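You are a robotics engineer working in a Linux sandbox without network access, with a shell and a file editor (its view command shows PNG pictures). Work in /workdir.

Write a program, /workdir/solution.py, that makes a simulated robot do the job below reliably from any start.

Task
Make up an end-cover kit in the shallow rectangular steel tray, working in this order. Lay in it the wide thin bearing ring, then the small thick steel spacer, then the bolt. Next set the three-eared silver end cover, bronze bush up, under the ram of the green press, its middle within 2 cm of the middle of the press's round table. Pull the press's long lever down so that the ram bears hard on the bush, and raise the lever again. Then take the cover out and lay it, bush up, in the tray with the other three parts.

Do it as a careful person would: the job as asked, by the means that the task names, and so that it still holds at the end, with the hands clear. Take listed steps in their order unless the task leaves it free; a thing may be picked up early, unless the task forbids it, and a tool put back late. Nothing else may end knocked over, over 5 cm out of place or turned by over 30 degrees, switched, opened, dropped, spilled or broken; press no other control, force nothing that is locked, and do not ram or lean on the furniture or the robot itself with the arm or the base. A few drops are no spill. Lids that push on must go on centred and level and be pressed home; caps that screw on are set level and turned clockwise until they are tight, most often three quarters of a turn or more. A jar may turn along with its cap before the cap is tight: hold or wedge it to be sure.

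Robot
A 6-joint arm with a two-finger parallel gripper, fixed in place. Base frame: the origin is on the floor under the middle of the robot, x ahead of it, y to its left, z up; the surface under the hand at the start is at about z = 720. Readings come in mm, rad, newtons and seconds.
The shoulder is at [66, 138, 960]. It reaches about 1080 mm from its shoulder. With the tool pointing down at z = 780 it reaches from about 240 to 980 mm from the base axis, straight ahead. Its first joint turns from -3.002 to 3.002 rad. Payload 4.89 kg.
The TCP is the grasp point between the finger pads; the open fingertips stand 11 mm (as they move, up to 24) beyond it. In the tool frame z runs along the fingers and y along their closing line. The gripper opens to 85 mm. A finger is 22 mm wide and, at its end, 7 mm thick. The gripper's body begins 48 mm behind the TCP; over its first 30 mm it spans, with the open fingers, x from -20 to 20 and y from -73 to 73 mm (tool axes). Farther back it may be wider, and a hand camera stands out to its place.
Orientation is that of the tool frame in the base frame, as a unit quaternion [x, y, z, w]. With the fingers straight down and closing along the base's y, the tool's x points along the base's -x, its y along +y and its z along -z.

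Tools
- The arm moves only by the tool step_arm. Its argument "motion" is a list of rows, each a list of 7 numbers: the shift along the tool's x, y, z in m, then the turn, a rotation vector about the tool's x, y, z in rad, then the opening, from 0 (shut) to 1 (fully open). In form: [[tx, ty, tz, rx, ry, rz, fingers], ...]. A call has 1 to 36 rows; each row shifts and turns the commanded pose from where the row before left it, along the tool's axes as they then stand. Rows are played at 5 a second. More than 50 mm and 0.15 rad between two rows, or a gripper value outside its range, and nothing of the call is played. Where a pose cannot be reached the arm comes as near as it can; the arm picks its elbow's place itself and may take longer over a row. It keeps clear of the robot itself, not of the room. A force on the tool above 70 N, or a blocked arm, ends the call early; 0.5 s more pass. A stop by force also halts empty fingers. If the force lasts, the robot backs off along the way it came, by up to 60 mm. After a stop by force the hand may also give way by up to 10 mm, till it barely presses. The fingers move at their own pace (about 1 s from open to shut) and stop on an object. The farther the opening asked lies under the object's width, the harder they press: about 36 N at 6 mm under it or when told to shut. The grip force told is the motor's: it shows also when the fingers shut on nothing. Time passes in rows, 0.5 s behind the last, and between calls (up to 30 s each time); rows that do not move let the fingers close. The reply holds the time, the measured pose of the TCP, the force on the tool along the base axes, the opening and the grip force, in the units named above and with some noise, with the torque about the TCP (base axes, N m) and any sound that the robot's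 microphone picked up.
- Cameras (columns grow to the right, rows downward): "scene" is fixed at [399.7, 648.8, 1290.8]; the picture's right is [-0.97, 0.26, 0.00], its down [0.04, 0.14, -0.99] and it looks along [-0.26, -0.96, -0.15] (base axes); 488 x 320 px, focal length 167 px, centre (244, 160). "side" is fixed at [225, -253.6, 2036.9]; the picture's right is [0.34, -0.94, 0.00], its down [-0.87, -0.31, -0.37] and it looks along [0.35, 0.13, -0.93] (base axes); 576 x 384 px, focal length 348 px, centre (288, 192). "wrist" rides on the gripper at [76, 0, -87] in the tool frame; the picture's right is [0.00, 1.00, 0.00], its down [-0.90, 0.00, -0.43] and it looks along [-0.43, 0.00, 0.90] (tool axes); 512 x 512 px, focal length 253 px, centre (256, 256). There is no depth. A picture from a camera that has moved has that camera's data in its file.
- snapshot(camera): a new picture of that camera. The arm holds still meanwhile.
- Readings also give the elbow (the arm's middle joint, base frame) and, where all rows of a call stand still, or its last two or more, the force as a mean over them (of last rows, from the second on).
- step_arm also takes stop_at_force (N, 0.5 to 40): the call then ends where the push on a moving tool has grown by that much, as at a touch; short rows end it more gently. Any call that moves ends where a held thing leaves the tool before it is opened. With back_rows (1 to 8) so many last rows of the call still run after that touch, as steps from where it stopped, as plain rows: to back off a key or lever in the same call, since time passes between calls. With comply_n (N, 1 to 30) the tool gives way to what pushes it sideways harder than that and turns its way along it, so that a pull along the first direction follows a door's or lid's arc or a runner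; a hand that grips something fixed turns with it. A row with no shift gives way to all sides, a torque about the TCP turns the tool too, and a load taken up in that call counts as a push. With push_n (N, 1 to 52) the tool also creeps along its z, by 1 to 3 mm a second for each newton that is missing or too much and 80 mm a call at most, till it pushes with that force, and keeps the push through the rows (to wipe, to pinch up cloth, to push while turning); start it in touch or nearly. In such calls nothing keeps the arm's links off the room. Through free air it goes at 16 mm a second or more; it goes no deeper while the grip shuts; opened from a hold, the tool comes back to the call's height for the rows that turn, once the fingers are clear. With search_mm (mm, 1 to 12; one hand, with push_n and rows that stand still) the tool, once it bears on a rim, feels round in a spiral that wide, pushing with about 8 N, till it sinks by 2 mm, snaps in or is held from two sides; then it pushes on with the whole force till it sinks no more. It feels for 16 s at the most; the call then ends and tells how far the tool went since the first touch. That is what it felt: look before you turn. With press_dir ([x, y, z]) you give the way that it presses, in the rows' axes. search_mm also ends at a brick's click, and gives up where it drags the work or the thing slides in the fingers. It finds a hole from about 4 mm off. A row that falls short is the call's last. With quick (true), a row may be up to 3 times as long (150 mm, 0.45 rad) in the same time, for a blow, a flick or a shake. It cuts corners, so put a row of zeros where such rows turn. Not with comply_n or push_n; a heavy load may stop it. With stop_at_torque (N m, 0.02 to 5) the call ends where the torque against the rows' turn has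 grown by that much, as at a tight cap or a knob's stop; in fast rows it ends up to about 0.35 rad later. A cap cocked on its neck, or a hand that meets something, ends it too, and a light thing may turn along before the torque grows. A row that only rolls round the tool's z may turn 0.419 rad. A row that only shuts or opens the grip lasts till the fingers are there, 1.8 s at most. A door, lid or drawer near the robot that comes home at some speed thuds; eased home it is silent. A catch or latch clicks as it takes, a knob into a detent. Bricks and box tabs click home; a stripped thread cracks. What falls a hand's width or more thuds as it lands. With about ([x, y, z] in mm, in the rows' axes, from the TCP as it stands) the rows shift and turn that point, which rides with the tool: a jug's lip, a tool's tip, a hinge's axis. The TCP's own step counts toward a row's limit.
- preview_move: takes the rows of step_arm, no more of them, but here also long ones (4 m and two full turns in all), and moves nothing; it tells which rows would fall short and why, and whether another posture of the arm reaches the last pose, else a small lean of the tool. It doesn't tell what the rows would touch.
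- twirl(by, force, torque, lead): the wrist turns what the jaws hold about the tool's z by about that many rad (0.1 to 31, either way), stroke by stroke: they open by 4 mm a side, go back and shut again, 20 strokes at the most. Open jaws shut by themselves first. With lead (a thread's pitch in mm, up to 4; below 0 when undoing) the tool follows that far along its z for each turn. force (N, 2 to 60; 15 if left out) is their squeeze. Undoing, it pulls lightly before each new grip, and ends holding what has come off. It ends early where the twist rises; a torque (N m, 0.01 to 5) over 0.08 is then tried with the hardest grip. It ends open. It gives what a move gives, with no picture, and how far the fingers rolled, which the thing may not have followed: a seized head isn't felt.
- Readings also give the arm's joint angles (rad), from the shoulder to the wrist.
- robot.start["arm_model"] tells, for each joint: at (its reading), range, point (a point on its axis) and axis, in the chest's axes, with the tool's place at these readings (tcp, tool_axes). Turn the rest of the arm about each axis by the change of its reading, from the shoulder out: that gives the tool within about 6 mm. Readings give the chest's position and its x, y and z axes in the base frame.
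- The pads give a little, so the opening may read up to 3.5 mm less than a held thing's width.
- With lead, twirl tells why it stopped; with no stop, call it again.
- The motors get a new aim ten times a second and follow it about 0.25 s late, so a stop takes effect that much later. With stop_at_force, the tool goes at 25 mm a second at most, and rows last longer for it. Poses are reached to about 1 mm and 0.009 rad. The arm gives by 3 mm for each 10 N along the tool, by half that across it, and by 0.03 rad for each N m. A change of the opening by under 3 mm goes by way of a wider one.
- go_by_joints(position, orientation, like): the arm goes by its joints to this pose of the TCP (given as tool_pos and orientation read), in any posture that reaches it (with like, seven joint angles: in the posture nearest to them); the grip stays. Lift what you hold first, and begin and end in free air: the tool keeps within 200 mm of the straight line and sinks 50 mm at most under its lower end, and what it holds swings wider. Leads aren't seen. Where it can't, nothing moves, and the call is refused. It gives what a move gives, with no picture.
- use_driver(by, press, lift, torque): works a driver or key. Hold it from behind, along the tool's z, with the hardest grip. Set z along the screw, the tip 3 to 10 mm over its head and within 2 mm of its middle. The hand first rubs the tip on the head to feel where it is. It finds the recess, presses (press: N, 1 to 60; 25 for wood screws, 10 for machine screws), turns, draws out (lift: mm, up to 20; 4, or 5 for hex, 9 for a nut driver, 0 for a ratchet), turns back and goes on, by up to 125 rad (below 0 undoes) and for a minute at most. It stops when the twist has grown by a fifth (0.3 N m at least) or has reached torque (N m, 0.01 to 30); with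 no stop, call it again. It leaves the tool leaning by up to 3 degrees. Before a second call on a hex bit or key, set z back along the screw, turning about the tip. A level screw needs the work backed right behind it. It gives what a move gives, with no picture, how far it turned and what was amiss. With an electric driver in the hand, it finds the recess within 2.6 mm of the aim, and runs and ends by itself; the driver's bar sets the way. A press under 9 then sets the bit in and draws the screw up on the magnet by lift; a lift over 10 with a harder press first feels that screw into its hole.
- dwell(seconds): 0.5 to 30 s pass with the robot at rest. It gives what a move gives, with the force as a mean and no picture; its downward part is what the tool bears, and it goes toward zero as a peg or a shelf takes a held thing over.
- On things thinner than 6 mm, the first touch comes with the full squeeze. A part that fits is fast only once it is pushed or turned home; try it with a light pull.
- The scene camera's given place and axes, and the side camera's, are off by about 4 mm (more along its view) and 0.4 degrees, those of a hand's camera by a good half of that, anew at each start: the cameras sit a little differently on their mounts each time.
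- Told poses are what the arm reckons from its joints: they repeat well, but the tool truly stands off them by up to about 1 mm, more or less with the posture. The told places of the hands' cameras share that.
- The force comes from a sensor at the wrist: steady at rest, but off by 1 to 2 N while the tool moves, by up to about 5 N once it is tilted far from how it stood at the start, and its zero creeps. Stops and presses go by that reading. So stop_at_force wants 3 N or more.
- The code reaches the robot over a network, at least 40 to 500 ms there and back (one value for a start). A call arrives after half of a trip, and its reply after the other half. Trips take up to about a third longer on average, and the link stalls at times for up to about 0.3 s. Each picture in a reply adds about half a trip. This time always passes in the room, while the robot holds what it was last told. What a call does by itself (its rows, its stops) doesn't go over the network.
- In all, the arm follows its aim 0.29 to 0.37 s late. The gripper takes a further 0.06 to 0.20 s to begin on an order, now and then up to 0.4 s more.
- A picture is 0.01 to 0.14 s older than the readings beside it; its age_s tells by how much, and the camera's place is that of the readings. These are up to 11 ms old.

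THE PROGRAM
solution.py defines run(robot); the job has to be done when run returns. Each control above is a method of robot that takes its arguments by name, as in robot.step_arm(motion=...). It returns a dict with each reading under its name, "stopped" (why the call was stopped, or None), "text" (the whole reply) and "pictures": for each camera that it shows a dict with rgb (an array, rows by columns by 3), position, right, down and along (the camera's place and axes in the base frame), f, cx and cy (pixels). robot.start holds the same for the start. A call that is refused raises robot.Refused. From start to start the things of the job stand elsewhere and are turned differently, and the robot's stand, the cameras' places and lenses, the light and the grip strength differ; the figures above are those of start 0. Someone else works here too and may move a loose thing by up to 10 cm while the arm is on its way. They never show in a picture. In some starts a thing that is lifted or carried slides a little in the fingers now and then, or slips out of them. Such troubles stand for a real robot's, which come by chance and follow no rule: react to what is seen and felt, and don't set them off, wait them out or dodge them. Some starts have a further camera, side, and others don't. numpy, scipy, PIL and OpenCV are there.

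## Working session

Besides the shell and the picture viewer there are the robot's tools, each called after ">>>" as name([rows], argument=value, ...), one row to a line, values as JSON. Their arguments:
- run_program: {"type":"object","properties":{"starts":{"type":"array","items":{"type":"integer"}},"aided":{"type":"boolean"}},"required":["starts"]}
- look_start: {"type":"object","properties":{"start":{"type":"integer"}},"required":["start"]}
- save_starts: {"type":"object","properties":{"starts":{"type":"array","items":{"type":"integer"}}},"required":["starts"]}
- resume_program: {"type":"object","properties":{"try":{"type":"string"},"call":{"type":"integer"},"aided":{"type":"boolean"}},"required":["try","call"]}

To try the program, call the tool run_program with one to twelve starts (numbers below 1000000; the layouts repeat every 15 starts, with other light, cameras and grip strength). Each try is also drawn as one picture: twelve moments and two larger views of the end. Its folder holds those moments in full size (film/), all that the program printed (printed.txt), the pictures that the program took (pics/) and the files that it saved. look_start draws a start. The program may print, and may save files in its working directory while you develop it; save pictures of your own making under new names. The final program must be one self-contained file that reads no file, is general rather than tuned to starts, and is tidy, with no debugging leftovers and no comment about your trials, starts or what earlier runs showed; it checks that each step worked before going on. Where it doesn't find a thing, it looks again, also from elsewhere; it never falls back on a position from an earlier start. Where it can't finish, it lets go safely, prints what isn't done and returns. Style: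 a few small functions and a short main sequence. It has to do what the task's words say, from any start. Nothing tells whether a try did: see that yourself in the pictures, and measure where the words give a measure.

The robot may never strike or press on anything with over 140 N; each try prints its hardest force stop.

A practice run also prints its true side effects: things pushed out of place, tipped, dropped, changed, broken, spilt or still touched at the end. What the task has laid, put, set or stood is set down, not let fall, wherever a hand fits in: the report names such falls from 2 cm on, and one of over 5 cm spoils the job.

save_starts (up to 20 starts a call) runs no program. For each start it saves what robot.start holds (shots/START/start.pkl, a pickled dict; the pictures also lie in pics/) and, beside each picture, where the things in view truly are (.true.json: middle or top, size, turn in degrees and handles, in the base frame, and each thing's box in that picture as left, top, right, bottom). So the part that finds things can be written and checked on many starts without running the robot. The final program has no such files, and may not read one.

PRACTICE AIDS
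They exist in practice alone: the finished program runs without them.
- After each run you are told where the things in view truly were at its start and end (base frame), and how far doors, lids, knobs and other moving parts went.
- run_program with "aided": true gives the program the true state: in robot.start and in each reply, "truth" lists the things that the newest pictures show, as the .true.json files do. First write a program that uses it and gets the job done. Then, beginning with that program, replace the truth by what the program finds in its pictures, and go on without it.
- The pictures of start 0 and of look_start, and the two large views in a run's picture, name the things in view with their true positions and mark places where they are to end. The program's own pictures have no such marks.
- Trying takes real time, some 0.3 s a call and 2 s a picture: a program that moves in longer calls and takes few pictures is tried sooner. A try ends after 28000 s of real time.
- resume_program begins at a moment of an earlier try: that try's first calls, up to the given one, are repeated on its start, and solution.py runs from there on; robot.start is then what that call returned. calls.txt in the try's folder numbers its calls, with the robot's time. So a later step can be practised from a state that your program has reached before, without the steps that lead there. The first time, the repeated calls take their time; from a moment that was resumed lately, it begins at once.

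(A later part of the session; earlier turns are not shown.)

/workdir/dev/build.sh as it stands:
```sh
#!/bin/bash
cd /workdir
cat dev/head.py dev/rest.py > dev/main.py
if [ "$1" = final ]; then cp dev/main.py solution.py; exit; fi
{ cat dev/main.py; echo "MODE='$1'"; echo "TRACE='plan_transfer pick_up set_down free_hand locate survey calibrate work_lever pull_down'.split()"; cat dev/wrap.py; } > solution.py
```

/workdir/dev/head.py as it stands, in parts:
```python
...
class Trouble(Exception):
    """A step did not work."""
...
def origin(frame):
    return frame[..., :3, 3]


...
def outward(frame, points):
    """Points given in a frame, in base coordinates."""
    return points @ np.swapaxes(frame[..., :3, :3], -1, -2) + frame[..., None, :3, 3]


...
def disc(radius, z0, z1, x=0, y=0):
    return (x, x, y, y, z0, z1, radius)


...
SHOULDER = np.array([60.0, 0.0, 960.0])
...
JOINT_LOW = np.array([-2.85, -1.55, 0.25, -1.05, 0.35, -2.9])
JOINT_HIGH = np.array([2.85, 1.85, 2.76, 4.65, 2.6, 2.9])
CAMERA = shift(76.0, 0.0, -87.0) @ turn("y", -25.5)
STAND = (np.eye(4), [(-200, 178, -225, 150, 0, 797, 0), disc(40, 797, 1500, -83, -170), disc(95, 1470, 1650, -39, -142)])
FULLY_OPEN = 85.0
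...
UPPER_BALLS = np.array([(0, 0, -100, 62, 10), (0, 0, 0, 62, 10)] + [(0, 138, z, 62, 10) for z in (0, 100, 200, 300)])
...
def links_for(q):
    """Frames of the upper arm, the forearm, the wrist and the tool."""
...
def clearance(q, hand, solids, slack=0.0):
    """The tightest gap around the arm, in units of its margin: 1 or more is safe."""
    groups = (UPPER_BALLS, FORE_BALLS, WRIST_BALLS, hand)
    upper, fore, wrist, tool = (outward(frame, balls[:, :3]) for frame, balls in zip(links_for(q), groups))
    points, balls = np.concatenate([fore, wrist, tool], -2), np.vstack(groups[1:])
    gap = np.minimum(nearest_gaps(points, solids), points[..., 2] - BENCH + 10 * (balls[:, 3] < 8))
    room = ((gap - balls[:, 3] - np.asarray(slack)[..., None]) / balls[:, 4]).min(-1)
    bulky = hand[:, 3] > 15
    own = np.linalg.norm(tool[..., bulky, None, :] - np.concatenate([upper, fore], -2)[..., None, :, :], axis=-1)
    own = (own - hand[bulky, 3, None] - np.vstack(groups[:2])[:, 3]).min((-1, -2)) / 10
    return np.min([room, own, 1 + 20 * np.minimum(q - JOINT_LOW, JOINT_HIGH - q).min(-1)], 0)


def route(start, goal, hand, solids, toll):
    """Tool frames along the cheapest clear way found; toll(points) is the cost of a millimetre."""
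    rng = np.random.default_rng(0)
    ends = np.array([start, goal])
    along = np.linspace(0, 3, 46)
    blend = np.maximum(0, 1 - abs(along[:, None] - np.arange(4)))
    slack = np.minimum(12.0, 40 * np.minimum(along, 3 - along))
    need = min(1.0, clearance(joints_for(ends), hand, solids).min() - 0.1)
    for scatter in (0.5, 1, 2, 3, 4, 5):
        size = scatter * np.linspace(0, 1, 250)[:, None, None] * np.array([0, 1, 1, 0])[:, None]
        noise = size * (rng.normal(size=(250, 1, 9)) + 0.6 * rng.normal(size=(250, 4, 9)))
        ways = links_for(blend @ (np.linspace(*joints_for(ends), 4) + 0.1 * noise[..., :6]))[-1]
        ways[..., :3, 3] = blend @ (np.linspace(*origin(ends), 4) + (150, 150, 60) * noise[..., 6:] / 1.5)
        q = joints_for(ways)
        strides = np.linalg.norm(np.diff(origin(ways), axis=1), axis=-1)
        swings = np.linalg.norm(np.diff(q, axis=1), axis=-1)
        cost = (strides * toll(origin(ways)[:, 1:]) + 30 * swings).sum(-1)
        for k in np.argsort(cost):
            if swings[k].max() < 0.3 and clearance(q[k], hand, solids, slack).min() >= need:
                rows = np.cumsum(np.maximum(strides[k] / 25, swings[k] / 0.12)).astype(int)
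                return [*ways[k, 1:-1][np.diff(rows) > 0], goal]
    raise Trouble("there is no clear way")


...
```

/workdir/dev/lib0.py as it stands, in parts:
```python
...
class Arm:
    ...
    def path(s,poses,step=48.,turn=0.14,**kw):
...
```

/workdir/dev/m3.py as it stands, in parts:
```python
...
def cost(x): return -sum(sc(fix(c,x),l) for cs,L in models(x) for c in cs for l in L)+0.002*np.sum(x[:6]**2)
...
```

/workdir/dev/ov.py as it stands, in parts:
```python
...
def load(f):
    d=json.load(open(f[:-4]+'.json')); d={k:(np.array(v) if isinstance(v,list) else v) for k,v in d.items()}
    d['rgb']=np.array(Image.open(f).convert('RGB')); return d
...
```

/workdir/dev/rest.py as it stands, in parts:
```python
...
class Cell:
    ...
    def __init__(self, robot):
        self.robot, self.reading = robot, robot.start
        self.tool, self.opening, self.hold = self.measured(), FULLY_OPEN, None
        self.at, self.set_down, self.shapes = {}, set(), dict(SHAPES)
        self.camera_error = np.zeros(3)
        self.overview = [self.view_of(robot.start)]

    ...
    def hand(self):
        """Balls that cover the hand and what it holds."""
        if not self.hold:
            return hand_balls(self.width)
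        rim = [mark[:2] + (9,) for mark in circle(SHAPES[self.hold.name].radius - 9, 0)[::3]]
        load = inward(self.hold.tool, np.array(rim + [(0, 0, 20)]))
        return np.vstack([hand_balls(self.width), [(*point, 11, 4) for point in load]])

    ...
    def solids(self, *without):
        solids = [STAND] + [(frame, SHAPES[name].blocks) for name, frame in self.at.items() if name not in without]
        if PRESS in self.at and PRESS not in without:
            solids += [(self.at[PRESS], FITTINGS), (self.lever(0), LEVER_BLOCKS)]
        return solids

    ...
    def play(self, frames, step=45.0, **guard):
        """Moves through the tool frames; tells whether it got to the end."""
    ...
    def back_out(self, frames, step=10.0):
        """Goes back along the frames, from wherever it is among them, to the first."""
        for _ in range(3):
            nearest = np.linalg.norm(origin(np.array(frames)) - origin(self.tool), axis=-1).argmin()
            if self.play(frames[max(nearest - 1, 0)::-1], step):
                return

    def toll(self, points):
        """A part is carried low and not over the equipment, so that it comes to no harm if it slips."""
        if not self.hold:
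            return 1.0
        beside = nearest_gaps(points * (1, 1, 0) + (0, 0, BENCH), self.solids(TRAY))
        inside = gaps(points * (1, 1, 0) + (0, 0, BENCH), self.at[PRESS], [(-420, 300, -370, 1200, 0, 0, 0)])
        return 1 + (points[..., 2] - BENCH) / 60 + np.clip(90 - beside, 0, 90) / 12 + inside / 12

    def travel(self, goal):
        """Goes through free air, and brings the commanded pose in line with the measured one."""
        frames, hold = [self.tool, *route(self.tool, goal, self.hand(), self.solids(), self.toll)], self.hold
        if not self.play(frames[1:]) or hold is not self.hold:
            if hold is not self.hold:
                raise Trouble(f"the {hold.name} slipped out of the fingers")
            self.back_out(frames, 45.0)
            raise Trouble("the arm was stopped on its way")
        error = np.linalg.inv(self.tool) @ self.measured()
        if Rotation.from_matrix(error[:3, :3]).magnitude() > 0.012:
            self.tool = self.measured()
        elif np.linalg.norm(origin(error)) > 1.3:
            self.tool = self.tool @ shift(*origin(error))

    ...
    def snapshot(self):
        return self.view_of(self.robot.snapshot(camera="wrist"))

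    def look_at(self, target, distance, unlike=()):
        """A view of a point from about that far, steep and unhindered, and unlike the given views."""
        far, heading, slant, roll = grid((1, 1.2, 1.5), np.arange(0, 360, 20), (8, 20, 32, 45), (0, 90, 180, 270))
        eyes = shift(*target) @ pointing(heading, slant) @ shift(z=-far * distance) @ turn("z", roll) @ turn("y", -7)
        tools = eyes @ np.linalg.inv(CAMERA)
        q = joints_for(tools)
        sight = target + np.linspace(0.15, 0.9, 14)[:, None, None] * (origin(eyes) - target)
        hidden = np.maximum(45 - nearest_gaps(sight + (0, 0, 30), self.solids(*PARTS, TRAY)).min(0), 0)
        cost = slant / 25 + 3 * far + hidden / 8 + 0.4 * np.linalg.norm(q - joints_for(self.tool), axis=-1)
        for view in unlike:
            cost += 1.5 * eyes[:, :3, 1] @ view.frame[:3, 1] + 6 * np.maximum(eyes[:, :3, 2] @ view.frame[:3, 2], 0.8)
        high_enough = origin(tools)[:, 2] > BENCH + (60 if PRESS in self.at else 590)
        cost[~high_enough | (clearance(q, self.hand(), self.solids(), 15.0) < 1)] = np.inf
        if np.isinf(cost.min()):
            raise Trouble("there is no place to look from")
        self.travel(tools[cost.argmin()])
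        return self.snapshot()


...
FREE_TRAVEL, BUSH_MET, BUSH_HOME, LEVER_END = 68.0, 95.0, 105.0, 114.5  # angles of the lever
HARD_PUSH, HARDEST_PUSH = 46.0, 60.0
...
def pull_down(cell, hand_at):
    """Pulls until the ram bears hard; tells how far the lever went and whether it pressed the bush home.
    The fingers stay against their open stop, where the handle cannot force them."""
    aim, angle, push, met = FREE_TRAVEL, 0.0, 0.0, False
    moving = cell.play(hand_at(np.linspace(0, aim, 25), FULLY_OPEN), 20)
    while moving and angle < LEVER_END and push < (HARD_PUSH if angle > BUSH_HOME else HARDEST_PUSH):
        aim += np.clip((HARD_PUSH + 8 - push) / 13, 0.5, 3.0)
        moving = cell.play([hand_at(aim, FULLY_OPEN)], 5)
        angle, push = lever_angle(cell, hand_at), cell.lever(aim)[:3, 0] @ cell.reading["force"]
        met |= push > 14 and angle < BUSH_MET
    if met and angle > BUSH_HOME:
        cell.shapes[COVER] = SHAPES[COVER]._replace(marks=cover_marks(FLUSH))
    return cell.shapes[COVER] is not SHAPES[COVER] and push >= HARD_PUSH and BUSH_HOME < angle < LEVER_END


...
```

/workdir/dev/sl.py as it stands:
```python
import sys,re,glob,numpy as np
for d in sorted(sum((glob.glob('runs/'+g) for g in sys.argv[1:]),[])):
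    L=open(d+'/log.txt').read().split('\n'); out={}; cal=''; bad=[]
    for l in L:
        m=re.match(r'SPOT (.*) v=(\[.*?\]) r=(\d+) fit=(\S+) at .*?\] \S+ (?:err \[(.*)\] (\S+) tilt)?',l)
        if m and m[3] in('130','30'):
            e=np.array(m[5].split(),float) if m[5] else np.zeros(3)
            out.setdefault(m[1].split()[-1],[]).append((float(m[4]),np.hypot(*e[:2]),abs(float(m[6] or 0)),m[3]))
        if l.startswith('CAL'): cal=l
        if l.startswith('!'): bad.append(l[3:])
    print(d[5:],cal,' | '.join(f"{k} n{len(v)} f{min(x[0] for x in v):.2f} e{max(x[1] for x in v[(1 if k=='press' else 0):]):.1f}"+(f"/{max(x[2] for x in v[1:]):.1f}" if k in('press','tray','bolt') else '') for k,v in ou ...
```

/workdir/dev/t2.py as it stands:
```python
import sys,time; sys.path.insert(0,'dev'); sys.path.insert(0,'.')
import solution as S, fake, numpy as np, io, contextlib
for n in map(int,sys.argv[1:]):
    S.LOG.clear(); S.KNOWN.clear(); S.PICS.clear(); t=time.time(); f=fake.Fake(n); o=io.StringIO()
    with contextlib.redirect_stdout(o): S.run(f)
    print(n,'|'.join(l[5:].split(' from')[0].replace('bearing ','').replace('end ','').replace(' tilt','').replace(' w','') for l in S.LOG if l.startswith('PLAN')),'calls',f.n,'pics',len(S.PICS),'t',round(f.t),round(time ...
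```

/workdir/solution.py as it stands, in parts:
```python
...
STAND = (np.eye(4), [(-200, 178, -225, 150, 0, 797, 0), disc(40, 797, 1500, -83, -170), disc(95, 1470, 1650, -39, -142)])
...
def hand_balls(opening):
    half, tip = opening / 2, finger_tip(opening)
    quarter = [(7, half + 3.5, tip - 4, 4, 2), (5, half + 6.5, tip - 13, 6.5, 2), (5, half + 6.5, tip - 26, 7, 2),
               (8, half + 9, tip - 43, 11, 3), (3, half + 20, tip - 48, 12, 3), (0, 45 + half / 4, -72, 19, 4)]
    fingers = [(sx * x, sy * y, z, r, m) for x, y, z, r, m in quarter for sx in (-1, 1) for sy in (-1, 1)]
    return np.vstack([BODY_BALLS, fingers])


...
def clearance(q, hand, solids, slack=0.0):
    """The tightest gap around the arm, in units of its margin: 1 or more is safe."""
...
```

>>> run_program(starts=[0], aided=true)

```text
start 0: the program ran to its end; ended at 106 s after 500 calls; force stops 0; side effects: none; picture: runs/011_start0/film.png
truly, at the start (base frame, mm): bearing outer ring middle [568.0, 16.0, 728.0], turned -10.0 degrees; steel drip tray middle [914.0, -59.0, 732.0], turned 87.0 degrees; steel spacer middle [418.0, -261.0, 729.0], turned 6.0 degrees; bolt middle [271.0, -168.0, 729.0], turned 171.0 degrees; bearing end cover middle [433.0, 67.0, 730.0], turned 98.0 degrees; arbor press table top [730.0, -250.0, 760.0], turned -90.0 degrees; press lever middle [833.0, -309.0, 1086.0], turned to -0.0 degrees (shut 0.0, open 118.0); steel drip tray top [914.0, -59.0, 723.0], turned 87.0 degrees
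truly, at the end (base frame, mm): bearing outer ring middle [568.0, 16.0, 728.0], turned -10.0 degrees; steel drip tray middle [914.0, -59.0, 732.0], turned 87.0 degrees; steel spacer middle [418.0, -261.0, 729.0], turned 6.0 degrees; bolt middle [271.0, -168.0, 729.0], turned 171.0 degrees; bearing end cover middle [433.0, 67.0, 730.0], turned 98.0 degrees; arbor press table top [730.0, -250.0, 760.0], turned -90.0 degrees; press lever middle [833.0, -309.0, 1086.0], turned to -0.0 degrees (shut 0.0, open 118.0); steel drip tray top [914.0, -59.0, 723.0], turned 87.0 degrees
truly, parts that move: press lever turns from 0 (shut) to 118 (open) degrees: -0 at the start, -0 to -0 on the way, -0 at the end
500
```

```bash
cd /workdir; export OMP_NUM_THREADS=1 OPENBLAS_NUM_THREADS=1; cat > /tmp/q.py <<'E'
import sys,pickle,re,collections; sys.path.insert(0,'.')
from solution import *
out=pickle.load(open('runs/011_start0/prev.pkl','rb'))
print(collections.Counter(re.sub(r'[-\d.]+','#',t)[:110] for p,t in out).most_common(6))
np.set_printoptions(precision=2,suppress=True)
F=[]
for p,t in out:
    m=re.search(r'rows? (\d+)',t)
    if m and 'short' in t:
        k=int(m[1])-1; q=p[k]; F.append((q,float(clearance(q,hand_balls(85.),[STAND])),'body' in t))
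print(len(F))
for q,c,b in sorted(F,key=lambda x:x[0][4])[:45]: print(q,round(c,1),b)
E
timeout 100 python3 /tmp/q.py
```

```text
[('every row is in reach', 481), ("would fall short: row #, # (row #: the arm would meet the robot's body; short by # mm and # rad; no clear post", 6), ("would fall short: row #, #, # (row #: the arm would meet the robot's body; short by # mm and # rad; no clear p", 5), ("would fall short: row # (row #: the arm would meet the robot's body; short by # mm and # rad; no clear posture", 5), ("would fall short: row #, #, #, #, # (row #: the arm would meet the robot's body; short by # mm and # rad; no c", 1), ("would fall short: row #, #, #, # (row #: the arm would meet the robot's body; short by # mm and # rad; no clea", 1)]
19
[ 0.86 -0.23  0.45 -0.16  0.52 -2.38] -4.1 True
[ 0.04 -0.69  1.43  0.77  0.99 -2.16] 0.8 True
[-1.5  -0.01  0.94  2.73  1.05 -0.73] -2.3 True
[-0.9  -0.8   2.25  0.37  1.23  2.75] 2.0 True
[ 0.69 -0.15  2.22  0.74  1.25 -0.37] 2.7 True
[ 0.49 -0.02  2.26  0.72  1.49 -2.56] 2.9 True
[-0.72  0.32  2.42  1.35  1.76  2.57] 3.2 True
[-1.1  -0.2   2.23  0.65  1.95  0.89] 3.2 True
[-1.05 -0.04  2.34  0.91  2.12  2.2 ] 2.9 True
[-0.4  -0.02  2.31  0.71  2.22 -0.31] 1.7 True
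[-1.31 -0.75  2.48  1.29  2.31 -1.41] 2.5 True
[-0.72 -0.3   0.98  0.22  2.34 -2.28] 2.2 True
[ 0.14  0.11  0.38  0.39  2.48 -1.66] 2.0 True
[-0.63 -0.19  2.69  1.72  2.49  1.71] 2.2 True
[-0.95 -0.59  2.06  2.27  2.55 -1.97] 1.9 True
[-0.74  0.29  1.    2.49  2.56  1.17] 1.8 True
[-1.12  0.82  1.72  2.18  2.56 -2.4 ] 1.1 True
[-0.08  0.7   0.81  2.98  2.59  0.88] 1.2 True
[-0.84  1.01  1.    2.99  2.6   0.68] 1.0 True
```

```bash
cd /workdir; export OMP_NUM_THREADS=1 OPENBLAS_NUM_THREADS=1; python3 - <<'E'
s=open('dev/head.py').read()
s=s.replace("JOINT_HIGH = np.array([2.85, 1.85, 2.76, 4.65, 2.6, 2.9])","JOINT_HIGH = np.array([2.85, 1.85, 2.76, 4.65, 2.35, 2.9])")
s=s.replace('''    bulky = hand[:, 3] > 15
''','''    bulky = (hand[:, 3] > 15) | (hand[:, 3] < 5)
''')
open('dev/head.py','w').write(s)
E
cat dev/head.py dev/rest.py > solution.py; cat > /tmp/q.py <<'E'
import sys,pickle,re,collections; sys.path.insert(0,'.')
from solution import *
out=pickle.load(open('runs/011_start0/prev.pkl','rb'))
np.set_printoptions(precision=2,suppress=True)
for p,t in out:
    m=re.search(r'rows? (\d+)',t)
    if m and 'short' in t:
        k=int(m[1])-1; q=p[k]; c=float(clearance(q,hand_balls(85.),[STAND]))
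        if c>1:
            L=links_for(q); tool=outward(L[3],hand_balls(85.)[:,:3]); d=np.linalg.norm(tool[:,None]-outward(L[0],UPPER_BALLS[:,:3]),axis=-1)-hand_balls(85.)[:,3,None]-UPPER_BALLS[:,3]
            print(q,round(c,1),origin(L[3]).round(),L[3][:3,2],'upper gap',d.min().round(),np.unravel_index(d.argmin(),d.shape))
E
timeout 100 python3 /tmp/q.py
```

```text
[-1.05 -0.04  2.34  0.91  2.12  2.2 ] 2.3 [111. -75. 988.] [-0.87  0.47 -0.15] upper gap 23.0 (np.int64(17), np.int64(1))
[-1.31 -0.75  2.48  1.29  2.31 -1.41] 1.7 [  61. -116. 1006.] [-0.73  0.12 -0.67] upper gap 21.0 (np.int64(16), np.int64(1))
[-0.72  0.32  2.42  1.35  1.76  2.57] 2.4 [172.  19. 861.] [-0.85  0.49 -0.18] upper gap 24.0 (np.int64(15), np.int64(2))
[-0.72 -0.3   0.98  0.22  2.34 -2.28] 1.1 [ 136. -113. 1472.] [-0.7  -0.32 -0.64] upper gap 271.0 (np.int64(15), np.int64(5))
[ 0.69 -0.15  2.22  0.74  1.25 -0.37] 2.5 [ -10.  214. 1040.] [-0.91 -0.34 -0.23] upper gap 25.0 (np.int64(17), np.int64(3))
[-0.4  -0.02  2.31  0.71  2.22 -0.31] 1.7 [ 139.  -46. 1028.] [-0.97 -0.24  0.01] upper gap 32.0 (np.int64(16), np.int64(1))
[-1.1  -0.2   2.23  0.65  1.95  0.89] 3.2 [ 129.  -38. 1061.] [-0.75  0.64 -0.18] upper gap 36.0 (np.int64(18), np.int64(3))
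```

```bash
cd /workdir; export OMP_NUM_THREADS=1 OPENBLAS_NUM_THREADS=1; python3 - <<'E'
s=open('dev/head.py').read()
s=s.replace('''    bulky = (hand[:, 3] > 15) | (hand[:, 3] < 5)
''','''    bulky = hand[:, 3] > 15
''')
s=s.replace('''STAND = (np.eye(4), [(-200, 178, -225, 150, 0, 797, 0), disc(40, 797, 1500, -83, -170), disc(95, 1470, 1650, -39, -142)])''',
'''STAND = (np.eye(4), [(-200, 178, -225, 150, 0, 797, 0), disc(115, 797, 1100, *SHOULDER[:2]),
                     disc(40, 797, 1500, -83, -170), disc(95, 1470, 1650, -39, -142)])''')
s=s.replace('''def route(start, goal, hand, solids, toll):
    """Tool frames along the cheapest clear way found; toll(points) is the cost of a millimetre."""
    rng = np.random.default_rng(0)
''','''def route(start, goal, hand, solids, toll, rng):
    """Tool frames along the cheapest clear way found; toll(points) is the cost of a millimetre."""
''')
open('dev/head.py','w').write(s)
s=open('dev/rest.py').read()
s=s.replace("self.camera_error = np.zeros(3)\n","self.camera_error, self.rng = np.zeros(3), np.random.default_rng(0)\n")
s=s.replace('''        frames, hold = [self.tool, *route(self.tool, goal, self.hand(), self.solids(), self.toll)], self.hold
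        if not self.play(frames[1:]) or hold is not self.hold:
            if hold is not self.hold:
                raise Trouble(f"the {hold.name} slipped out of the fingers")
            self.back_out(frames, 45.0)
''','''        frames = [self.tool, *route(self.tool, goal, self.hand(), self.solids(), self.toll, self.rng)]
        hold, arrived = self.hold, self.play(frames[1:])
        if hold is not self.hold:
            raise Trouble(f"the {hold.name} slipped out of the fingers")
        if not arrived:
            self.back_out(frames, 45.0)
''')
s=s.replace('''        if np.isinf(cost.min()):
            raise Trouble("there is no place to look from")
        self.travel(tools[cost.argmin()])
        return self.snapshot()
''','''        for _ in range(3):
            if np.isfinite(cost.min()):
                try:
                    self.travel(tools[cost.argmin()])
                    return self.snapshot()
                except Trouble as trouble:
                    print(f"Looking from elsewhere, as {trouble}.")
                    cost[np.linalg.norm(q - q[cost.argmin()], axis=-1) < 1] = np.inf
        raise Trouble("there is no place to look from")
''')
open('dev/rest.py','w').write(s)
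E
dev/build.sh truth; (timeout 400 python3 dev/t2.py 0 1 2 3 4 5 6 7 > /tmp/a.txt 2>&1 &  timeout 400 python3 dev/t2.py 8 9 10 11 12 13 14 > /tmp/b.txt 2>&1; wait); cat /tmp/a.txt /tmp/b.txt
```

```text
0 ring 68 0|spacer 42 20|bolt 10 20|cover 53 50|cover 53 50|cover 53 20 calls 149 pics 49 t 289 10 zmax [142, 85, 87, 91] The kit is made up. 
1 ring 68 0|spacer 42 20|bolt 10 0|cover 53 50|cover 53 50|cover 53 20 calls 149 pics 49 t 279 10 zmax [77, 85, 93, 91] The kit is made up. 
2 ring 68 0|spacer 42 10|bolt 10 0|cover 53 50|cover 53 50|cover 53 10 calls 149 pics 49 t 269 10 zmax [77, 100, 93, 90] The kit is made up. 
3 ring 68 30|spacer 42 10|bolt 10 0|cover 53 50|cover 53 50 calls 135 pics 46 t 249 8 zmax [81, 94, 86, 109] The kit is made up. 
4 ring 68 0|spacer 42 10|bolt 10 0|cover 53 50|cover 53 50|cover 53 20 calls 149 pics 49 t 281 12 zmax [78, 100, 85, 92] The kit is made up. 
5 ring 68 0|spacer 42 10|bolt 10 0|cover 53 50|cover 53 50|cover 53 20 calls 149 pics 49 t 287 12 zmax [77, 85, 85, 103] The kit is made up. 
6 ring 68 0|spacer 42 10|bolt 10 0|cover 53 50|cover 53 50|cover 53 20 calls 149 pics 49 t 268 12 zmax [77, 89, 85, 91] The kit is made up. 
7 ring 68 0|spacer 42 10|bolt 10 10|cover 53 50|cover 53 50|cover 53 10 calls 148 pics 49 t 278 12 zmax [101, 87, 86, 94] The kit is made up. 
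8 ring 68 0|spacer 42 0|bolt 10 10|cover 53 50|cover 53 50 calls 135 pics 46 t 256 7 zmax [86, 83, 86, 90] The kit is made up. 
9 ring 68 30|spacer 42 20|bolt 10 20|cover 53 50|cover 53 50 calls 136 pics 46 t 272 10 zmax [86, 85, 87, 90] The kit is made up. 
10 ring 68 10|spacer 42 0|bolt 10 20|cover 53 50|cover 53 50 calls 135 pics 46 t 249 12 zmax [79, 83, 87, 90] The kit is made up. 
11 ring 68 0|spacer 42 0|bolt 10 10|cover 53 50|cover 53 50 calls 136 pics 46 t 236 15 zmax [85, 88, 86, 111] The kit is made up. 
12 ring 68 0|spacer 42 20|bolt 10 0|cover 53 50|cover 53 50|cover 53 20 calls 149 pics 49 t 277 12 zmax [77, 93, 85, 91] The kit is made up. 
13 ring 68 0|spacer 42 10|bolt 10 40|cover 53 50|cover 53 50|cover 53 0 calls 149 pics 49 t 278 11 zmax [77, 85, 86, 89] The kit is made up. 
14 ring 68 0|spacer 42 0|bolt 10 0|cover 53 50|cover 53 50|cover 53 10 calls 151 pics 49 t 276 13 zmax [77, 83, 85, 90] The kit is made up. 
```

```bash
cd /workdir; export OMP_NUM_THREADS=1 OPENBLAS_NUM_THREADS=1; python3 - <<'E'
s=open('dev/rest.py').read()
s=s.replace('''    while moving and angle < LEVER_END and push < (HARD_PUSH if angle > BUSH_HOME else HARDEST_PUSH):
''','''    while moving and max(angle, aim - 8) < LEVER_END and push < (HARD_PUSH if angle > BUSH_HOME else HARDEST_PUSH):
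''')
open('dev/rest.py','w').write(s)
s=open('dev/sl.py').read()
s=s.replace("for x in v[(1 if k=='press' else 0):]","for x in v[(1 if k=='press' and len(v)>1 else 0):]").replace("for x in v[1:])","for x in v[1:] or v)")
open('dev/sl.py','w').write(s)
E
dev/build.sh truth; timeout 100 python3 dev/t2.py 3 && dev/build.sh vision
```

```text
3 ring 68 30|spacer 42 10|bolt 10 0|cover 53 50|cover 53 50 calls 135 pics 46 t 249 10 zmax [81, 94, 86, 109] The kit is made up. 
```

>>> run_program(starts=[3,20,21,22,24,29,31,34], aided=true)

```text
start 3: the program ran to its end; ended at 507 s after 215 calls; force stops 0; side effects: none; picture: runs/012_start3/film.png
truly, at the start (base frame, mm): bearing outer ring middle [518.0, -534.0, 728.0], turned -127.0 degrees; steel drip tray middle [659.0, -687.0, 732.0], turned -135.0 degrees; steel spacer middle [214.0, -633.0, 729.0], turned 95.0 degrees; bolt middle [319.0, -323.0, 729.0], turned -145.0 degrees; bearing end cover middle [439.0, -354.0, 730.0], turned -127.0 degrees; arbor press table top [446.0, -728.0, 760.0], turned -135.0 degrees; press lever middle [477.0, -842.0, 1086.0], turned to -0.0 degrees (shut 0.0, open 118.0); steel drip tray top [659.0, -687.0, 723.0], turned -135.0 degrees
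truly, at the end (base frame, mm): bearing outer ring middle [673.0, -744.0, 732.0], turned -157.0 degrees; steel drip tray middle [659.0, -687.0, 732.0], turned -135.0 degrees; steel spacer middle [708.0, -687.0, 733.0], turned 95.0 degrees; bolt middle [669.0, -629.0, 732.0], turned -56.0 degrees; bearing end cover middle [616.0, -673.0, 734.0], turned -84.0 degrees; arbor press table top [446.0, -728.0, 760.0], turned -135.0 degrees; press lever middle [477.0, -842.0, 1086.0], turned to -0.0 degrees (shut 0.0, open 118.0); steel drip tray top [659.0, -687.0, 723.0], turned -135.0 degrees; bronze bush middle [616.0, -673.0, 734.0], slid to 10.7 (shut 0.0, open 11.0); gauge lifting lever middle [616.0, -438.0, 858.0], turned to -0.0 degrees (shut 0.0, open 60.0); red degreaser wick tin middle [786.0, -546.0, 744.0], turned -135.0 degrees; press ram middle [446.0, -728.0, 926.0], slid to 0.0 (shut 0.0, open 45.0); gauge plunger middle [644.0, -403.0, 801.0], slid to -0.0 (shut 0.0, open 37.0)
truly, parts that move: press lever turns from 0 (shut) to 118 (open) degrees: -0 at the start, -0 to 109.4 on the way, -0 at the end; press ram slides from 0 (shut) to 45 (open) mm: 0 at the start, 0 to 38.2 on the way, 0 at the end; heater switch turns from 0 (shut) to 90 (open) degrees: 0 at the start, 0 to 0 on the way, 0 at the end; gauge lifting lever turns from 0 (shut) to 60 (open) degrees: -0 at the start, -0 to -0 on the way, -0 at the end; bronze bush slides from 0 (shut) to 11 (open) mm: 0 at the start, 0 to 10.7 on the way, 10.7 at the end; gauge plunger slides from 0 (shut) to 37 (open) mm: -0 at the start, -0 to -0 on the way, -0 at the end; bolts drawer slides from 0 (shut) to 360 (open) mm: 0 at the start, 0 to 0 on the way, 0 at the end; gauge power key slides from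 0 (shut) to 2 (open) mm: -0 at the start, -0 to -0 on the way, -0 at the end
Trying again: the bolt slipped out of the fingers.
Trying again: the end cover slipped out of the fingers.
The kit is made up.

start 20: the program ran to its end; ended at 305 s after 128 calls; force stops 0; side effects: steel spacer was let fall 4 cm into its place; picture: runs/012_start20/film.png
truly, at the start (base frame, mm): bearing outer ring middle [428.0, -553.0, 728.0], turned -118.0 degrees; steel drip tray middle [852.0, -233.0, 732.0], turned 81.0 degrees; steel spacer middle [361.0, -135.0, 729.0], turned 140.0 degrees; bolt middle [326.0, -459.0, 729.0], turned -45.0 degrees; bearing end cover middle [513.0, -127.0, 730.0], turned 173.0 degrees; arbor press table top [730.0, -400.0, 760.0], turned -90.0 degrees; press lever middle [833.0, -459.0, 1086.0], turned to -0.0 degrees (shut 0.0, open 118.0); steel drip tray top [852.0, -233.0, 723.0], turned 81.0 degrees
truly, at the end (base frame, mm): bearing outer ring middle [807.0, -193.0, 732.0], turned -94.0 degrees; steel drip tray middle [852.0, -233.0, 732.0], turned 81.0 degrees; steel spacer middle [429.0, -193.0, 739.0], turned -173.0 degrees; bolt middle [326.0, -459.0, 729.0], turned -45.0 degrees; bearing end cover middle [513.0, -127.0, 730.0], turned 173.0 degrees; arbor press table top [730.0, -400.0, 760.0], turned -90.0 degrees; press lever middle [833.0, -459.0, 1086.0], turned to -0.0 degrees (shut 0.0, open 118.0); steel drip tray top [852.0, -233.0, 723.0], turned 81.0 degrees; press ram middle [730.0, -400.0, 926.0], slid to 0.0 (shut 0.0, open 45.0); red degreaser wick tin middle [857.0, -30.0, 744.0], turned -90.0 degrees; gauge lifting lever middle [645.0, -74.0, 858.0], turned to -0.0 degrees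 (shut 0.0, open 60.0); gauge plunger middle [640.0, -30.0, 801.0], slid to -0.0 (shut 0.0, open 37.0); bronze bush middle [513.0, -127.0, 741.0], slid to 0.0 (shut 0.0, open 11.0)
truly, parts that move: press lever turns from 0 (shut) to 118 (open) degrees: -0 at the start, -0 to -0 on the way, -0 at the end; press ram slides from 0 (shut) to 45 (open) mm: 0 at the start, 0 to 0 on the way, 0 at the end; heater switch turns from 0 (shut) to 90 (open) degrees: 0 at the start, 0 to 0 on the way, 0 at the end; safety gear drawer slides from 0 (shut) to 360 (open) mm: 0 at the start, 0 to 0 on the way, 0 at the end; gauge lifting lever turns from 0 (shut) to 60 (open) degrees: -0 at the start, -0 to -0 on the way, -0 at the end; bronze bush slides from 0 (shut) to 11 (open) mm: 0 at the start, 0 to 0 on the way, 0 at the end; gauge plunger slides from 0 (shut) to 37 (open) mm: -0 at the start, -0 to -0 on the way, -0 at the end; black clamp lever turns from 0 (shut) to 90 (open) degrees: 0 at the start, 0 to 0 on the way, 0 at the end
Trying again: the spacer slipped out of the fingers.
Stopped, as the spacer was not found. Not done: lay the spacer in the tray; lay the bolt in the tray; press the cover's bush and raise the lever; lay the cover in the tray; see that the kit is complete.

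start 21: the program ran to its end; ended at 515 s after 213 calls; force stops 0; side effects: none; picture: runs/012_start21/film.png
truly, at the start (base frame, mm): bearing outer ring middle [523.0, -305.0, 728.0], turned -97.0 degrees; steel drip tray middle [839.0, -120.0, 732.0], turned -90.0 degrees; steel spacer middle [300.0, -445.0, 729.0], turned 156.0 degrees; bolt middle [406.0, -106.0, 729.0], turned 53.0 degrees; bearing end cover middle [539.0, -120.0, 730.0], turned -6.0 degrees; arbor press table top [730.0, -300.0, 760.0], turned -90.0 degrees; press lever middle [833.0, -359.0, 1086.0], turned to -0.0 degrees (shut 0.0, open 118.0); steel drip tray top [839.0, -120.0, 723.0], turned -90.0 degrees
truly, at the end (base frame, mm): bearing outer ring middle [790.0, -91.0, 732.0], turned -95.0 degrees; steel drip tray middle [839.0, -120.0, 732.0], turned -90.0 degrees; steel spacer middle [796.0, -158.0, 733.0], turned -174.0 degrees; bolt middle [890.0, -71.0, 733.0], turned 165.0 degrees; bearing end cover middle [874.0, -141.0, 734.0], turned 9.0 degrees; arbor press table top [730.0, -300.0, 760.0], turned -90.0 degrees; press lever middle [833.0, -359.0, 1086.0], turned to -0.0 degrees (shut 0.0, open 118.0); steel drip tray top [839.0, -120.0, 723.0], turned -90.0 degrees; bronze bush middle [874.0, -141.0, 734.0], slid to 10.7 (shut 0.0, open 11.0); red degreaser wick tin middle [829.0, 70.0, 744.0], turned -90.0 degrees; gauge lifting lever middle [645.0, 26.0, 858.0], turned to -0.0 degrees (shut 0.0, open 60.0); press ram middle [730.0, -300.0, 926.0], slid to 0.0 (shut 0.0, open 45.0); gauge plunger middle [640.0, 70.0, 801.0], slid to -0.0 (shut 0.0, open 37.0)
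truly, parts that move: press lever turns from 0 (shut) to 118 (open) degrees: -0 at the start, -0 to 109.6 on the way, -0 at the end; press ram slides from 0 (shut) to 45 (open) mm: 0 at the start, 0 to 38.2 on the way, 0 at the end; heater switch turns from 0 (shut) to 90 (open) degrees: 0 at the start, 0 to 0 on the way, 0 at the end; safety gear drawer slides from 0 (shut) to 360 (open) mm: 0 at the start, 0 to 0 on the way, 0 at the end; bronze bush slides from 0 (shut) to 11 (open) mm: 0 at the start, 0 to 10.7 on the way, 10.7 at the end; gauge lifting lever turns from 0 (shut) to 60 (open) degrees: -0 at the start, -0 to -0 on the way, -0 at the end; gauge plunger slides from 0 (shut) to 37 (open) mm: -0 at the start, -0 to -0 on the way, -0 at the end; bolts drawer slides from 0 (shut) to 360 (open) mm: 0 at the start, 0 to 0 on the way, 0 at the end
The kit is made up.

start 22: the program ran to its end; ended at 567 s after 226 calls; force stops 0; side effects: none; picture: runs/012_start22/film.png
truly, at the start (base frame, mm): bearing outer ring middle [657.0, 291.0, 728.0], turned 147.0 degrees; steel drip tray middle [436.0, 804.0, 732.0], turned -15.0 degrees; steel spacer middle [749.0, 406.0, 729.0], turned 97.0 degrees; bolt middle [293.0, 380.0, 729.0], turned -63.0 degrees; bearing end cover middle [474.0, 589.0, 730.0], turned -6.0 degrees; arbor press table top [600.0, 630.0, 760.0], turned 0.0 degrees; press lever middle [659.0, 733.0, 1086.0], turned to -0.0 degrees (shut 0.0, open 118.0); steel drip tray top [436.0, 804.0, 723.0], turned -15.0 degrees
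truly, at the end (base frame, mm): bearing outer ring middle [393.0, 765.0, 732.0], turned 162.0 degrees; steel drip tray middle [436.0, 804.0, 732.0], turned -15.0 degrees; steel spacer middle [463.0, 745.0, 733.0], turned 94.0 degrees; bolt middle [399.0, 864.0, 733.0], turned -121.0 degrees; bearing end cover middle [464.0, 829.0, 734.0], turned -31.0 degrees; arbor press table top [600.0, 630.0, 760.0], turned 0.0 degrees; press lever middle [659.0, 733.0, 1086.0], turned to -0.0 degrees (shut 0.0, open 118.0); steel drip tray top [436.0, 804.0, 723.0], turned -15.0 degrees; bronze bush middle [464.0, 829.0, 734.0], slid to 10.7 (shut 0.0, open 11.0); red degreaser wick tin middle [230.0, 759.0, 744.0], turned 0.0 degrees; press ram middle [600.0, 630.0, 926.0], slid to 0.0 (shut 0.0, open 45.0); gauge lifting lever middle [274.0, 545.0, 858.0], turned to -0.0 degrees (shut 0.0, open 60.0); gauge plunger middle [230.0, 540.0, 801.0], slid to -0.0 (shut 0.0, open 37.0)
truly, parts that move: press lever turns from 0 (shut) to 118 (open) degrees: -0 at the start, -0 to 109.5 on the way, -0 at the end; press ram slides from 0 (shut) to 45 (open) mm: 0 at the start, 0 to 38.2 on the way, 0 at the end; heater switch turns from 0 (shut) to 90 (open) degrees: 0 at the start, 0 to 0 on the way, 0 at the end; safety gear drawer slides from 0 (shut) to 360 (open) mm: 0 at the start, 0 to 0 on the way, 0 at the end; gauge lifting lever turns from 0 (shut) to 60 (open) degrees: -0 at the start, -0 to -0 on the way, -0 at the end; bronze bush slides from 0 (shut) to 11 (open) mm: 0 at the start, 0 to 10.7 on the way, 10.7 at the end; gauge plunger slides from 0 (shut) to 37 (open) mm: -0 at the start, -0 to -0 on the way, -0 at the end; black clamp lever turns from 0 (shut) to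 90 (open) degrees: 0 at the start, 0 to 0 on the way, 0 at the end
Trying again: the spacer is no longer where it was.
The kit is made up.

start 24: the program ran to its end; ended at 462 s after 188 calls; force stops 0; side effects: none; picture: runs/012_start24/film.png
truly, at the start (base frame, mm): bearing outer ring middle [488.0, -276.0, 728.0], turned 156.0 degrees; steel drip tray middle [949.0, -78.0, 732.0], turned -99.0 degrees; steel spacer middle [646.0, -155.0, 729.0], turned 150.0 degrees; bolt middle [335.0, -205.0, 729.0], turned -100.0 degrees; bearing end cover middle [485.0, 40.0, 730.0], turned 180.0 degrees; arbor press table top [780.0, -250.0, 760.0], turned -90.0 degrees; press lever middle [883.0, -309.0, 1086.0], turned to -0.0 degrees (shut 0.0, open 118.0); steel drip tray top [949.0, -78.0, 723.0], turned -99.0 degrees
truly, at the end (base frame, mm): bearing outer ring middle [997.0, -117.0, 732.0], turned 147.0 degrees; steel drip tray middle [949.0, -78.0, 732.0], turned -99.0 degrees; steel spacer middle [1006.0, -49.0, 733.0], turned 126.0 degrees; bolt middle [886.0, -119.0, 733.0], turned 155.0 degrees; bearing end cover middle [919.0, -58.0, 734.0], turned -145.0 degrees; arbor press table top [780.0, -250.0, 760.0], turned -90.0 degrees; press lever middle [883.0, -309.0, 1086.0], turned to -0.0 degrees (shut 0.0, open 118.0); steel drip tray top [949.0, -78.0, 723.0], turned -99.0 degrees; bronze bush middle [919.0, -58.0, 734.0], slid to 10.7 (shut 0.0, open 11.0); press ram middle [780.0, -250.0, 926.0], slid to 0.0 (shut 0.0, open 45.0); gauge lifting lever middle [695.0, 76.0, 858.0], turned to -0.0 degrees (shut 0.0, open 60.0); red degreaser wick tin middle [950.0, 157.0, 744.0], turned -90.0 degrees
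truly, parts that move: press lever turns from 0 (shut) to 118 (open) degrees: -0 at the start, -0 to 109.5 on the way, -0 at the end; press ram slides from 0 (shut) to 45 (open) mm: 0 at the start, 0 to 38.2 on the way, 0 at the end; heater switch turns from 0 (shut) to 90 (open) degrees: 0 at the start, 0 to 0 on the way, 0 at the end; safety gear drawer slides from 0 (shut) to 360 (open) mm: 0 at the start, 0 to 0 on the way, 0 at the end; gauge lifting lever turns from 0 (shut) to 60 (open) degrees: -0 at the start, -0 to -0 on the way, -0 at the end; bronze bush slides from 0 (shut) to 11 (open) mm: 0 at the start, 0 to 10.7 on the way, 10.7 at the end; gauge plunger slides from 0 (shut) to 37 (open) mm: -0 at the start, -0 to -0 on the way, -0 at the end; black clamp lever turns from 0 (shut) to 90 (open) degrees: 0 at the start, 0 to 0 on the way, 0 at the end
The kit is made up.

start 29: the program ran to its end; ended at 571 s after 227 calls; force stops 0; side effects: none; picture: runs/012_start29/film.png
truly, at the start (base frame, mm): bearing outer ring middle [564.0, -360.0, 728.0], turned -147.0 degrees; steel drip tray middle [840.0, -148.0, 732.0], turned 86.0 degrees; steel spacer middle [365.0, -434.0, 729.0], turned -41.0 degrees; bolt middle [497.0, -153.0, 729.0], turned -2.0 degrees; bearing end cover middle [390.0, -230.0, 730.0], turned -175.0 degrees; arbor press table top [730.0, -350.0, 760.0], turned -90.0 degrees; press lever middle [833.0, -409.0, 1086.0], turned to -0.0 degrees (shut 0.0, open 118.0); steel drip tray top [840.0, -148.0, 723.0], turned 86.0 degrees
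truly, at the end (base frame, mm): bearing outer ring middle [787.0, -176.0, 732.0], turned -154.0 degrees; steel drip tray middle [840.0, -148.0, 732.0], turned 86.0 degrees; steel spacer middle [795.0, -107.0, 733.0], turned -33.0 degrees; bolt middle [904.0, -105.0, 733.0], turned -20.0 degrees; bearing end cover middle [881.0, -172.0, 734.0], turned -47.0 degrees; arbor press table top [730.0, -350.0, 760.0], turned -90.0 degrees; press lever middle [833.0, -409.0, 1086.0], turned to -0.0 degrees (shut 0.0, open 118.0); steel drip tray top [840.0, -148.0, 723.0], turned 86.0 degrees; bronze bush middle [881.0, -172.0, 734.0], slid to 10.7 (shut 0.0, open 11.0); red degreaser wick tin middle [791.0, 20.0, 744.0], turned -90.0 degrees; gauge lifting lever middle [645.0, -24.0, 858.0], turned to -0.0 degrees (shut 0.0, open 60.0); press ram middle [730.0, -350.0, 926.0], slid to 0.0 (shut 0.0, open 45.0); gauge plunger middle [640.0, 20.0, 801.0], slid to -0.0 (shut 0.0, open 37.0)
truly, parts that move: press lever turns from 0 (shut) to 118 (open) degrees: -0 at the start, -0 to 109.4 on the way, -0 at the end; press ram slides from 0 (shut) to 45 (open) mm: 0 at the start, 0 to 38.2 on the way, 0 at the end; heater switch turns from 0 (shut) to 90 (open) degrees: 0 at the start, 0 to 0 on the way, 0 at the end; bronze bush slides from 0 (shut) to 11 (open) mm: 0 at the start, 0 to 10.7 on the way, 10.7 at the end; safety gear drawer slides from 0 (shut) to 360 (open) mm: 0 at the start, 0 to 0 on the way, 0 at the end; gauge lifting lever turns from 0 (shut) to 60 (open) degrees: -0 at the start, -0 to -0 on the way, -0 at the end; gauge plunger slides from 0 (shut) to 37 (open) mm: -0 at the start, -0 to -0 on the way, -0 at the end; black clamp lever turns from 0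 (shut) to 90 (open) degrees: 0 at the start, 0 to 0 on the way, 0 at the end
Trying again: the bearing ring is no longer where it was.
Trying again: the end cover slipped out of the fingers.
Trying again: the end cover slipped out of the fingers.
The kit is made up.

start 31: the program ran to its end; ended at 476 s after 204 calls; force stops 0; side effects: none; picture: runs/012_start31/film.png
truly, at the start (base frame, mm): bearing outer ring middle [520.0, -374.0, 728.0], turned 175.0 degrees; steel drip tray middle [905.0, -237.0, 732.0], turned 88.0 degrees; steel spacer middle [278.0, -222.0, 729.0], turned -28.0 degrees; bolt middle [461.0, -60.0, 729.0], turned 64.0 degrees; bearing end cover middle [543.0, -253.0, 730.0], turned 91.0 degrees; arbor press table top [730.0, -400.0, 760.0], turned -90.0 degrees; press lever middle [833.0, -459.0, 1086.0], turned to -0.0 degrees (shut 0.0, open 118.0); steel drip tray top [905.0, -237.0, 723.0], turned 88.0 degrees
truly, at the end (base frame, mm): bearing outer ring middle [857.0, -208.0, 732.0], turned 174.0 degrees; steel drip tray middle [905.0, -237.0, 732.0], turned 88.0 degrees; steel spacer middle [866.0, -274.0, 733.0], turned 92.0 degrees; bolt middle [930.0, -191.0, 733.0], turned -168.0 degrees; bearing end cover middle [947.0, -260.0, 734.0], turned 80.0 degrees; arbor press table top [730.0, -400.0, 760.0], turned -90.0 degrees; press lever middle [833.0, -459.0, 1086.0], turned to -0.0 degrees (shut 0.0, open 118.0); steel drip tray top [905.0, -237.0, 723.0], turned 88.0 degrees; bronze bush middle [947.0, -260.0, 734.0], slid to 10.7 (shut 0.0, open 11.0); red degreaser wick tin middle [834.0, -30.0, 744.0], turned -90.0 degrees; gauge lifting lever middle [645.0, -74.0, 858.0], turned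 to -0.0 degrees (shut 0.0, open 60.0); press ram middle [730.0, -400.0, 926.0], slid to 0.0 (shut 0.0, open 45.0); gauge plunger middle [640.0, -30.0, 801.0], slid to -0.0 (shut 0.0, open 37.0)
truly, parts that move: press lever turns from 0 (shut) to 118 (open) degrees: -0 at the start, -0 to 109.4 on the way, -0 at the end; press ram slides from 0 (shut) to 45 (open) mm: 0 at the start, 0 to 38.2 on the way, 0 at the end; heater switch turns from 0 (shut) to 90 (open) degrees: 0 at the start, 0 to 0 on the way, 0 at the end; bronze bush slides from 0 (shut) to 11 (open) mm: 0 at the start, 0 to 10.7 on the way, 10.7 at the end; gauge lifting lever turns from 0 (shut) to 60 (open) degrees: -0 at the start, -0 to -0 on the way, -0 at the end; gauge plunger slides from 0 (shut) to 37 (open) mm: -0 at the start, -0 to -0 on the way, -0 at the end; black clamp lever turns from 0 (shut) to 90 (open) degrees: 0 at the start, 0 to 0 on the way, 0 at the end; bolts drawer slides from 0 (shut) to 360 (open) mm: 0 at the start, 0 to 0 on the way, 0 at the end
The kit is made up.

start 34: the program ran to its end; ended at 459 s after 202 calls; force stops 0; side effects: none; picture: runs/012_start34/film.png
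truly, at the start (base frame, mm): bearing outer ring middle [581.0, -94.0, 728.0], turned 68.0 degrees; steel drip tray middle [889.0, -170.0, 732.0], turned -90.0 degrees; steel spacer middle [480.0, -418.0, 729.0], turned -131.0 degrees; bolt middle [449.0, -45.0, 729.0], turned 135.0 degrees; bearing end cover middle [564.0, 67.0, 730.0], turned -90.0 degrees; arbor press table top [780.0, -350.0, 760.0], turned -90.0 degrees; press lever middle [883.0, -409.0, 1086.0], turned to -0.0 degrees (shut 0.0, open 118.0); steel drip tray top [889.0, -170.0, 723.0], turned -90.0 degrees
truly, at the end (base frame, mm): bearing outer ring middle [840.0, -137.0, 732.0], turned 54.0 degrees; steel drip tray middle [889.0, -170.0, 732.0], turned -90.0 degrees; steel spacer middle [833.0, -208.0, 733.0], turned -22.0 degrees; bolt middle [948.0, -120.0, 733.0], turned 164.0 degrees; bearing end cover middle [929.0, -191.0, 734.0], turned -82.0 degrees; arbor press table top [780.0, -350.0, 760.0], turned -90.0 degrees; press lever middle [883.0, -409.0, 1086.0], turned to -0.0 degrees (shut 0.0, open 118.0); steel drip tray top [889.0, -170.0, 723.0], turned -90.0 degrees; bronze bush middle [929.0, -191.0, 734.0], slid to 10.7 (shut 0.0, open 11.0); red degreaser wick tin middle [879.0, 20.0, 744.0], turned -90.0 degrees; gauge lifting lever middle [695.0, -24.0, 858.0], turned to -0.0 degrees (shut 0.0, open 60.0); press ram middle [780.0, -350.0, 926.0], slid to 0.0 (shut 0.0, open 45.0); gauge plunger middle [690.0, 20.0, 801.0], slid to -0.0 (shut 0.0, open 37.0)
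truly, parts that move: press lever turns from 0 (shut) to 118 (open) degrees: -0 at the start, -0 to 109.5 on the way, -0 at the end; press ram slides from 0 (shut) to 45 (open) mm: 0 at the start, 0 to 38.2 on the way, 0 at the end; heater switch turns from 0 (shut) to 90 (open) degrees: 0 at the start, 0 to 0 on the way, 0 at the end; safety gear drawer slides from 0 (shut) to 360 (open) mm: 0 at the start, 0 to 0 on the way, 0 at the end; gauge lifting lever turns from 0 (shut) to 60 (open) degrees: -0 at the start, -0 to -0 on the way, -0 at the end; gauge plunger slides from 0 (shut) to 37 (open) mm: -0 at the start, -0 to -0 on the way, -0 at the end; bronze bush slides from 0 (shut) to 11 (open) mm: 0 at the start, 0 to 10.7 on the way, 10.7 at the end; black clamp lever turns from 0 (shut) to 90 (open) degrees: 0 at the start, 0 to 0 on the way, 0 at the end
The kit is made up.
```

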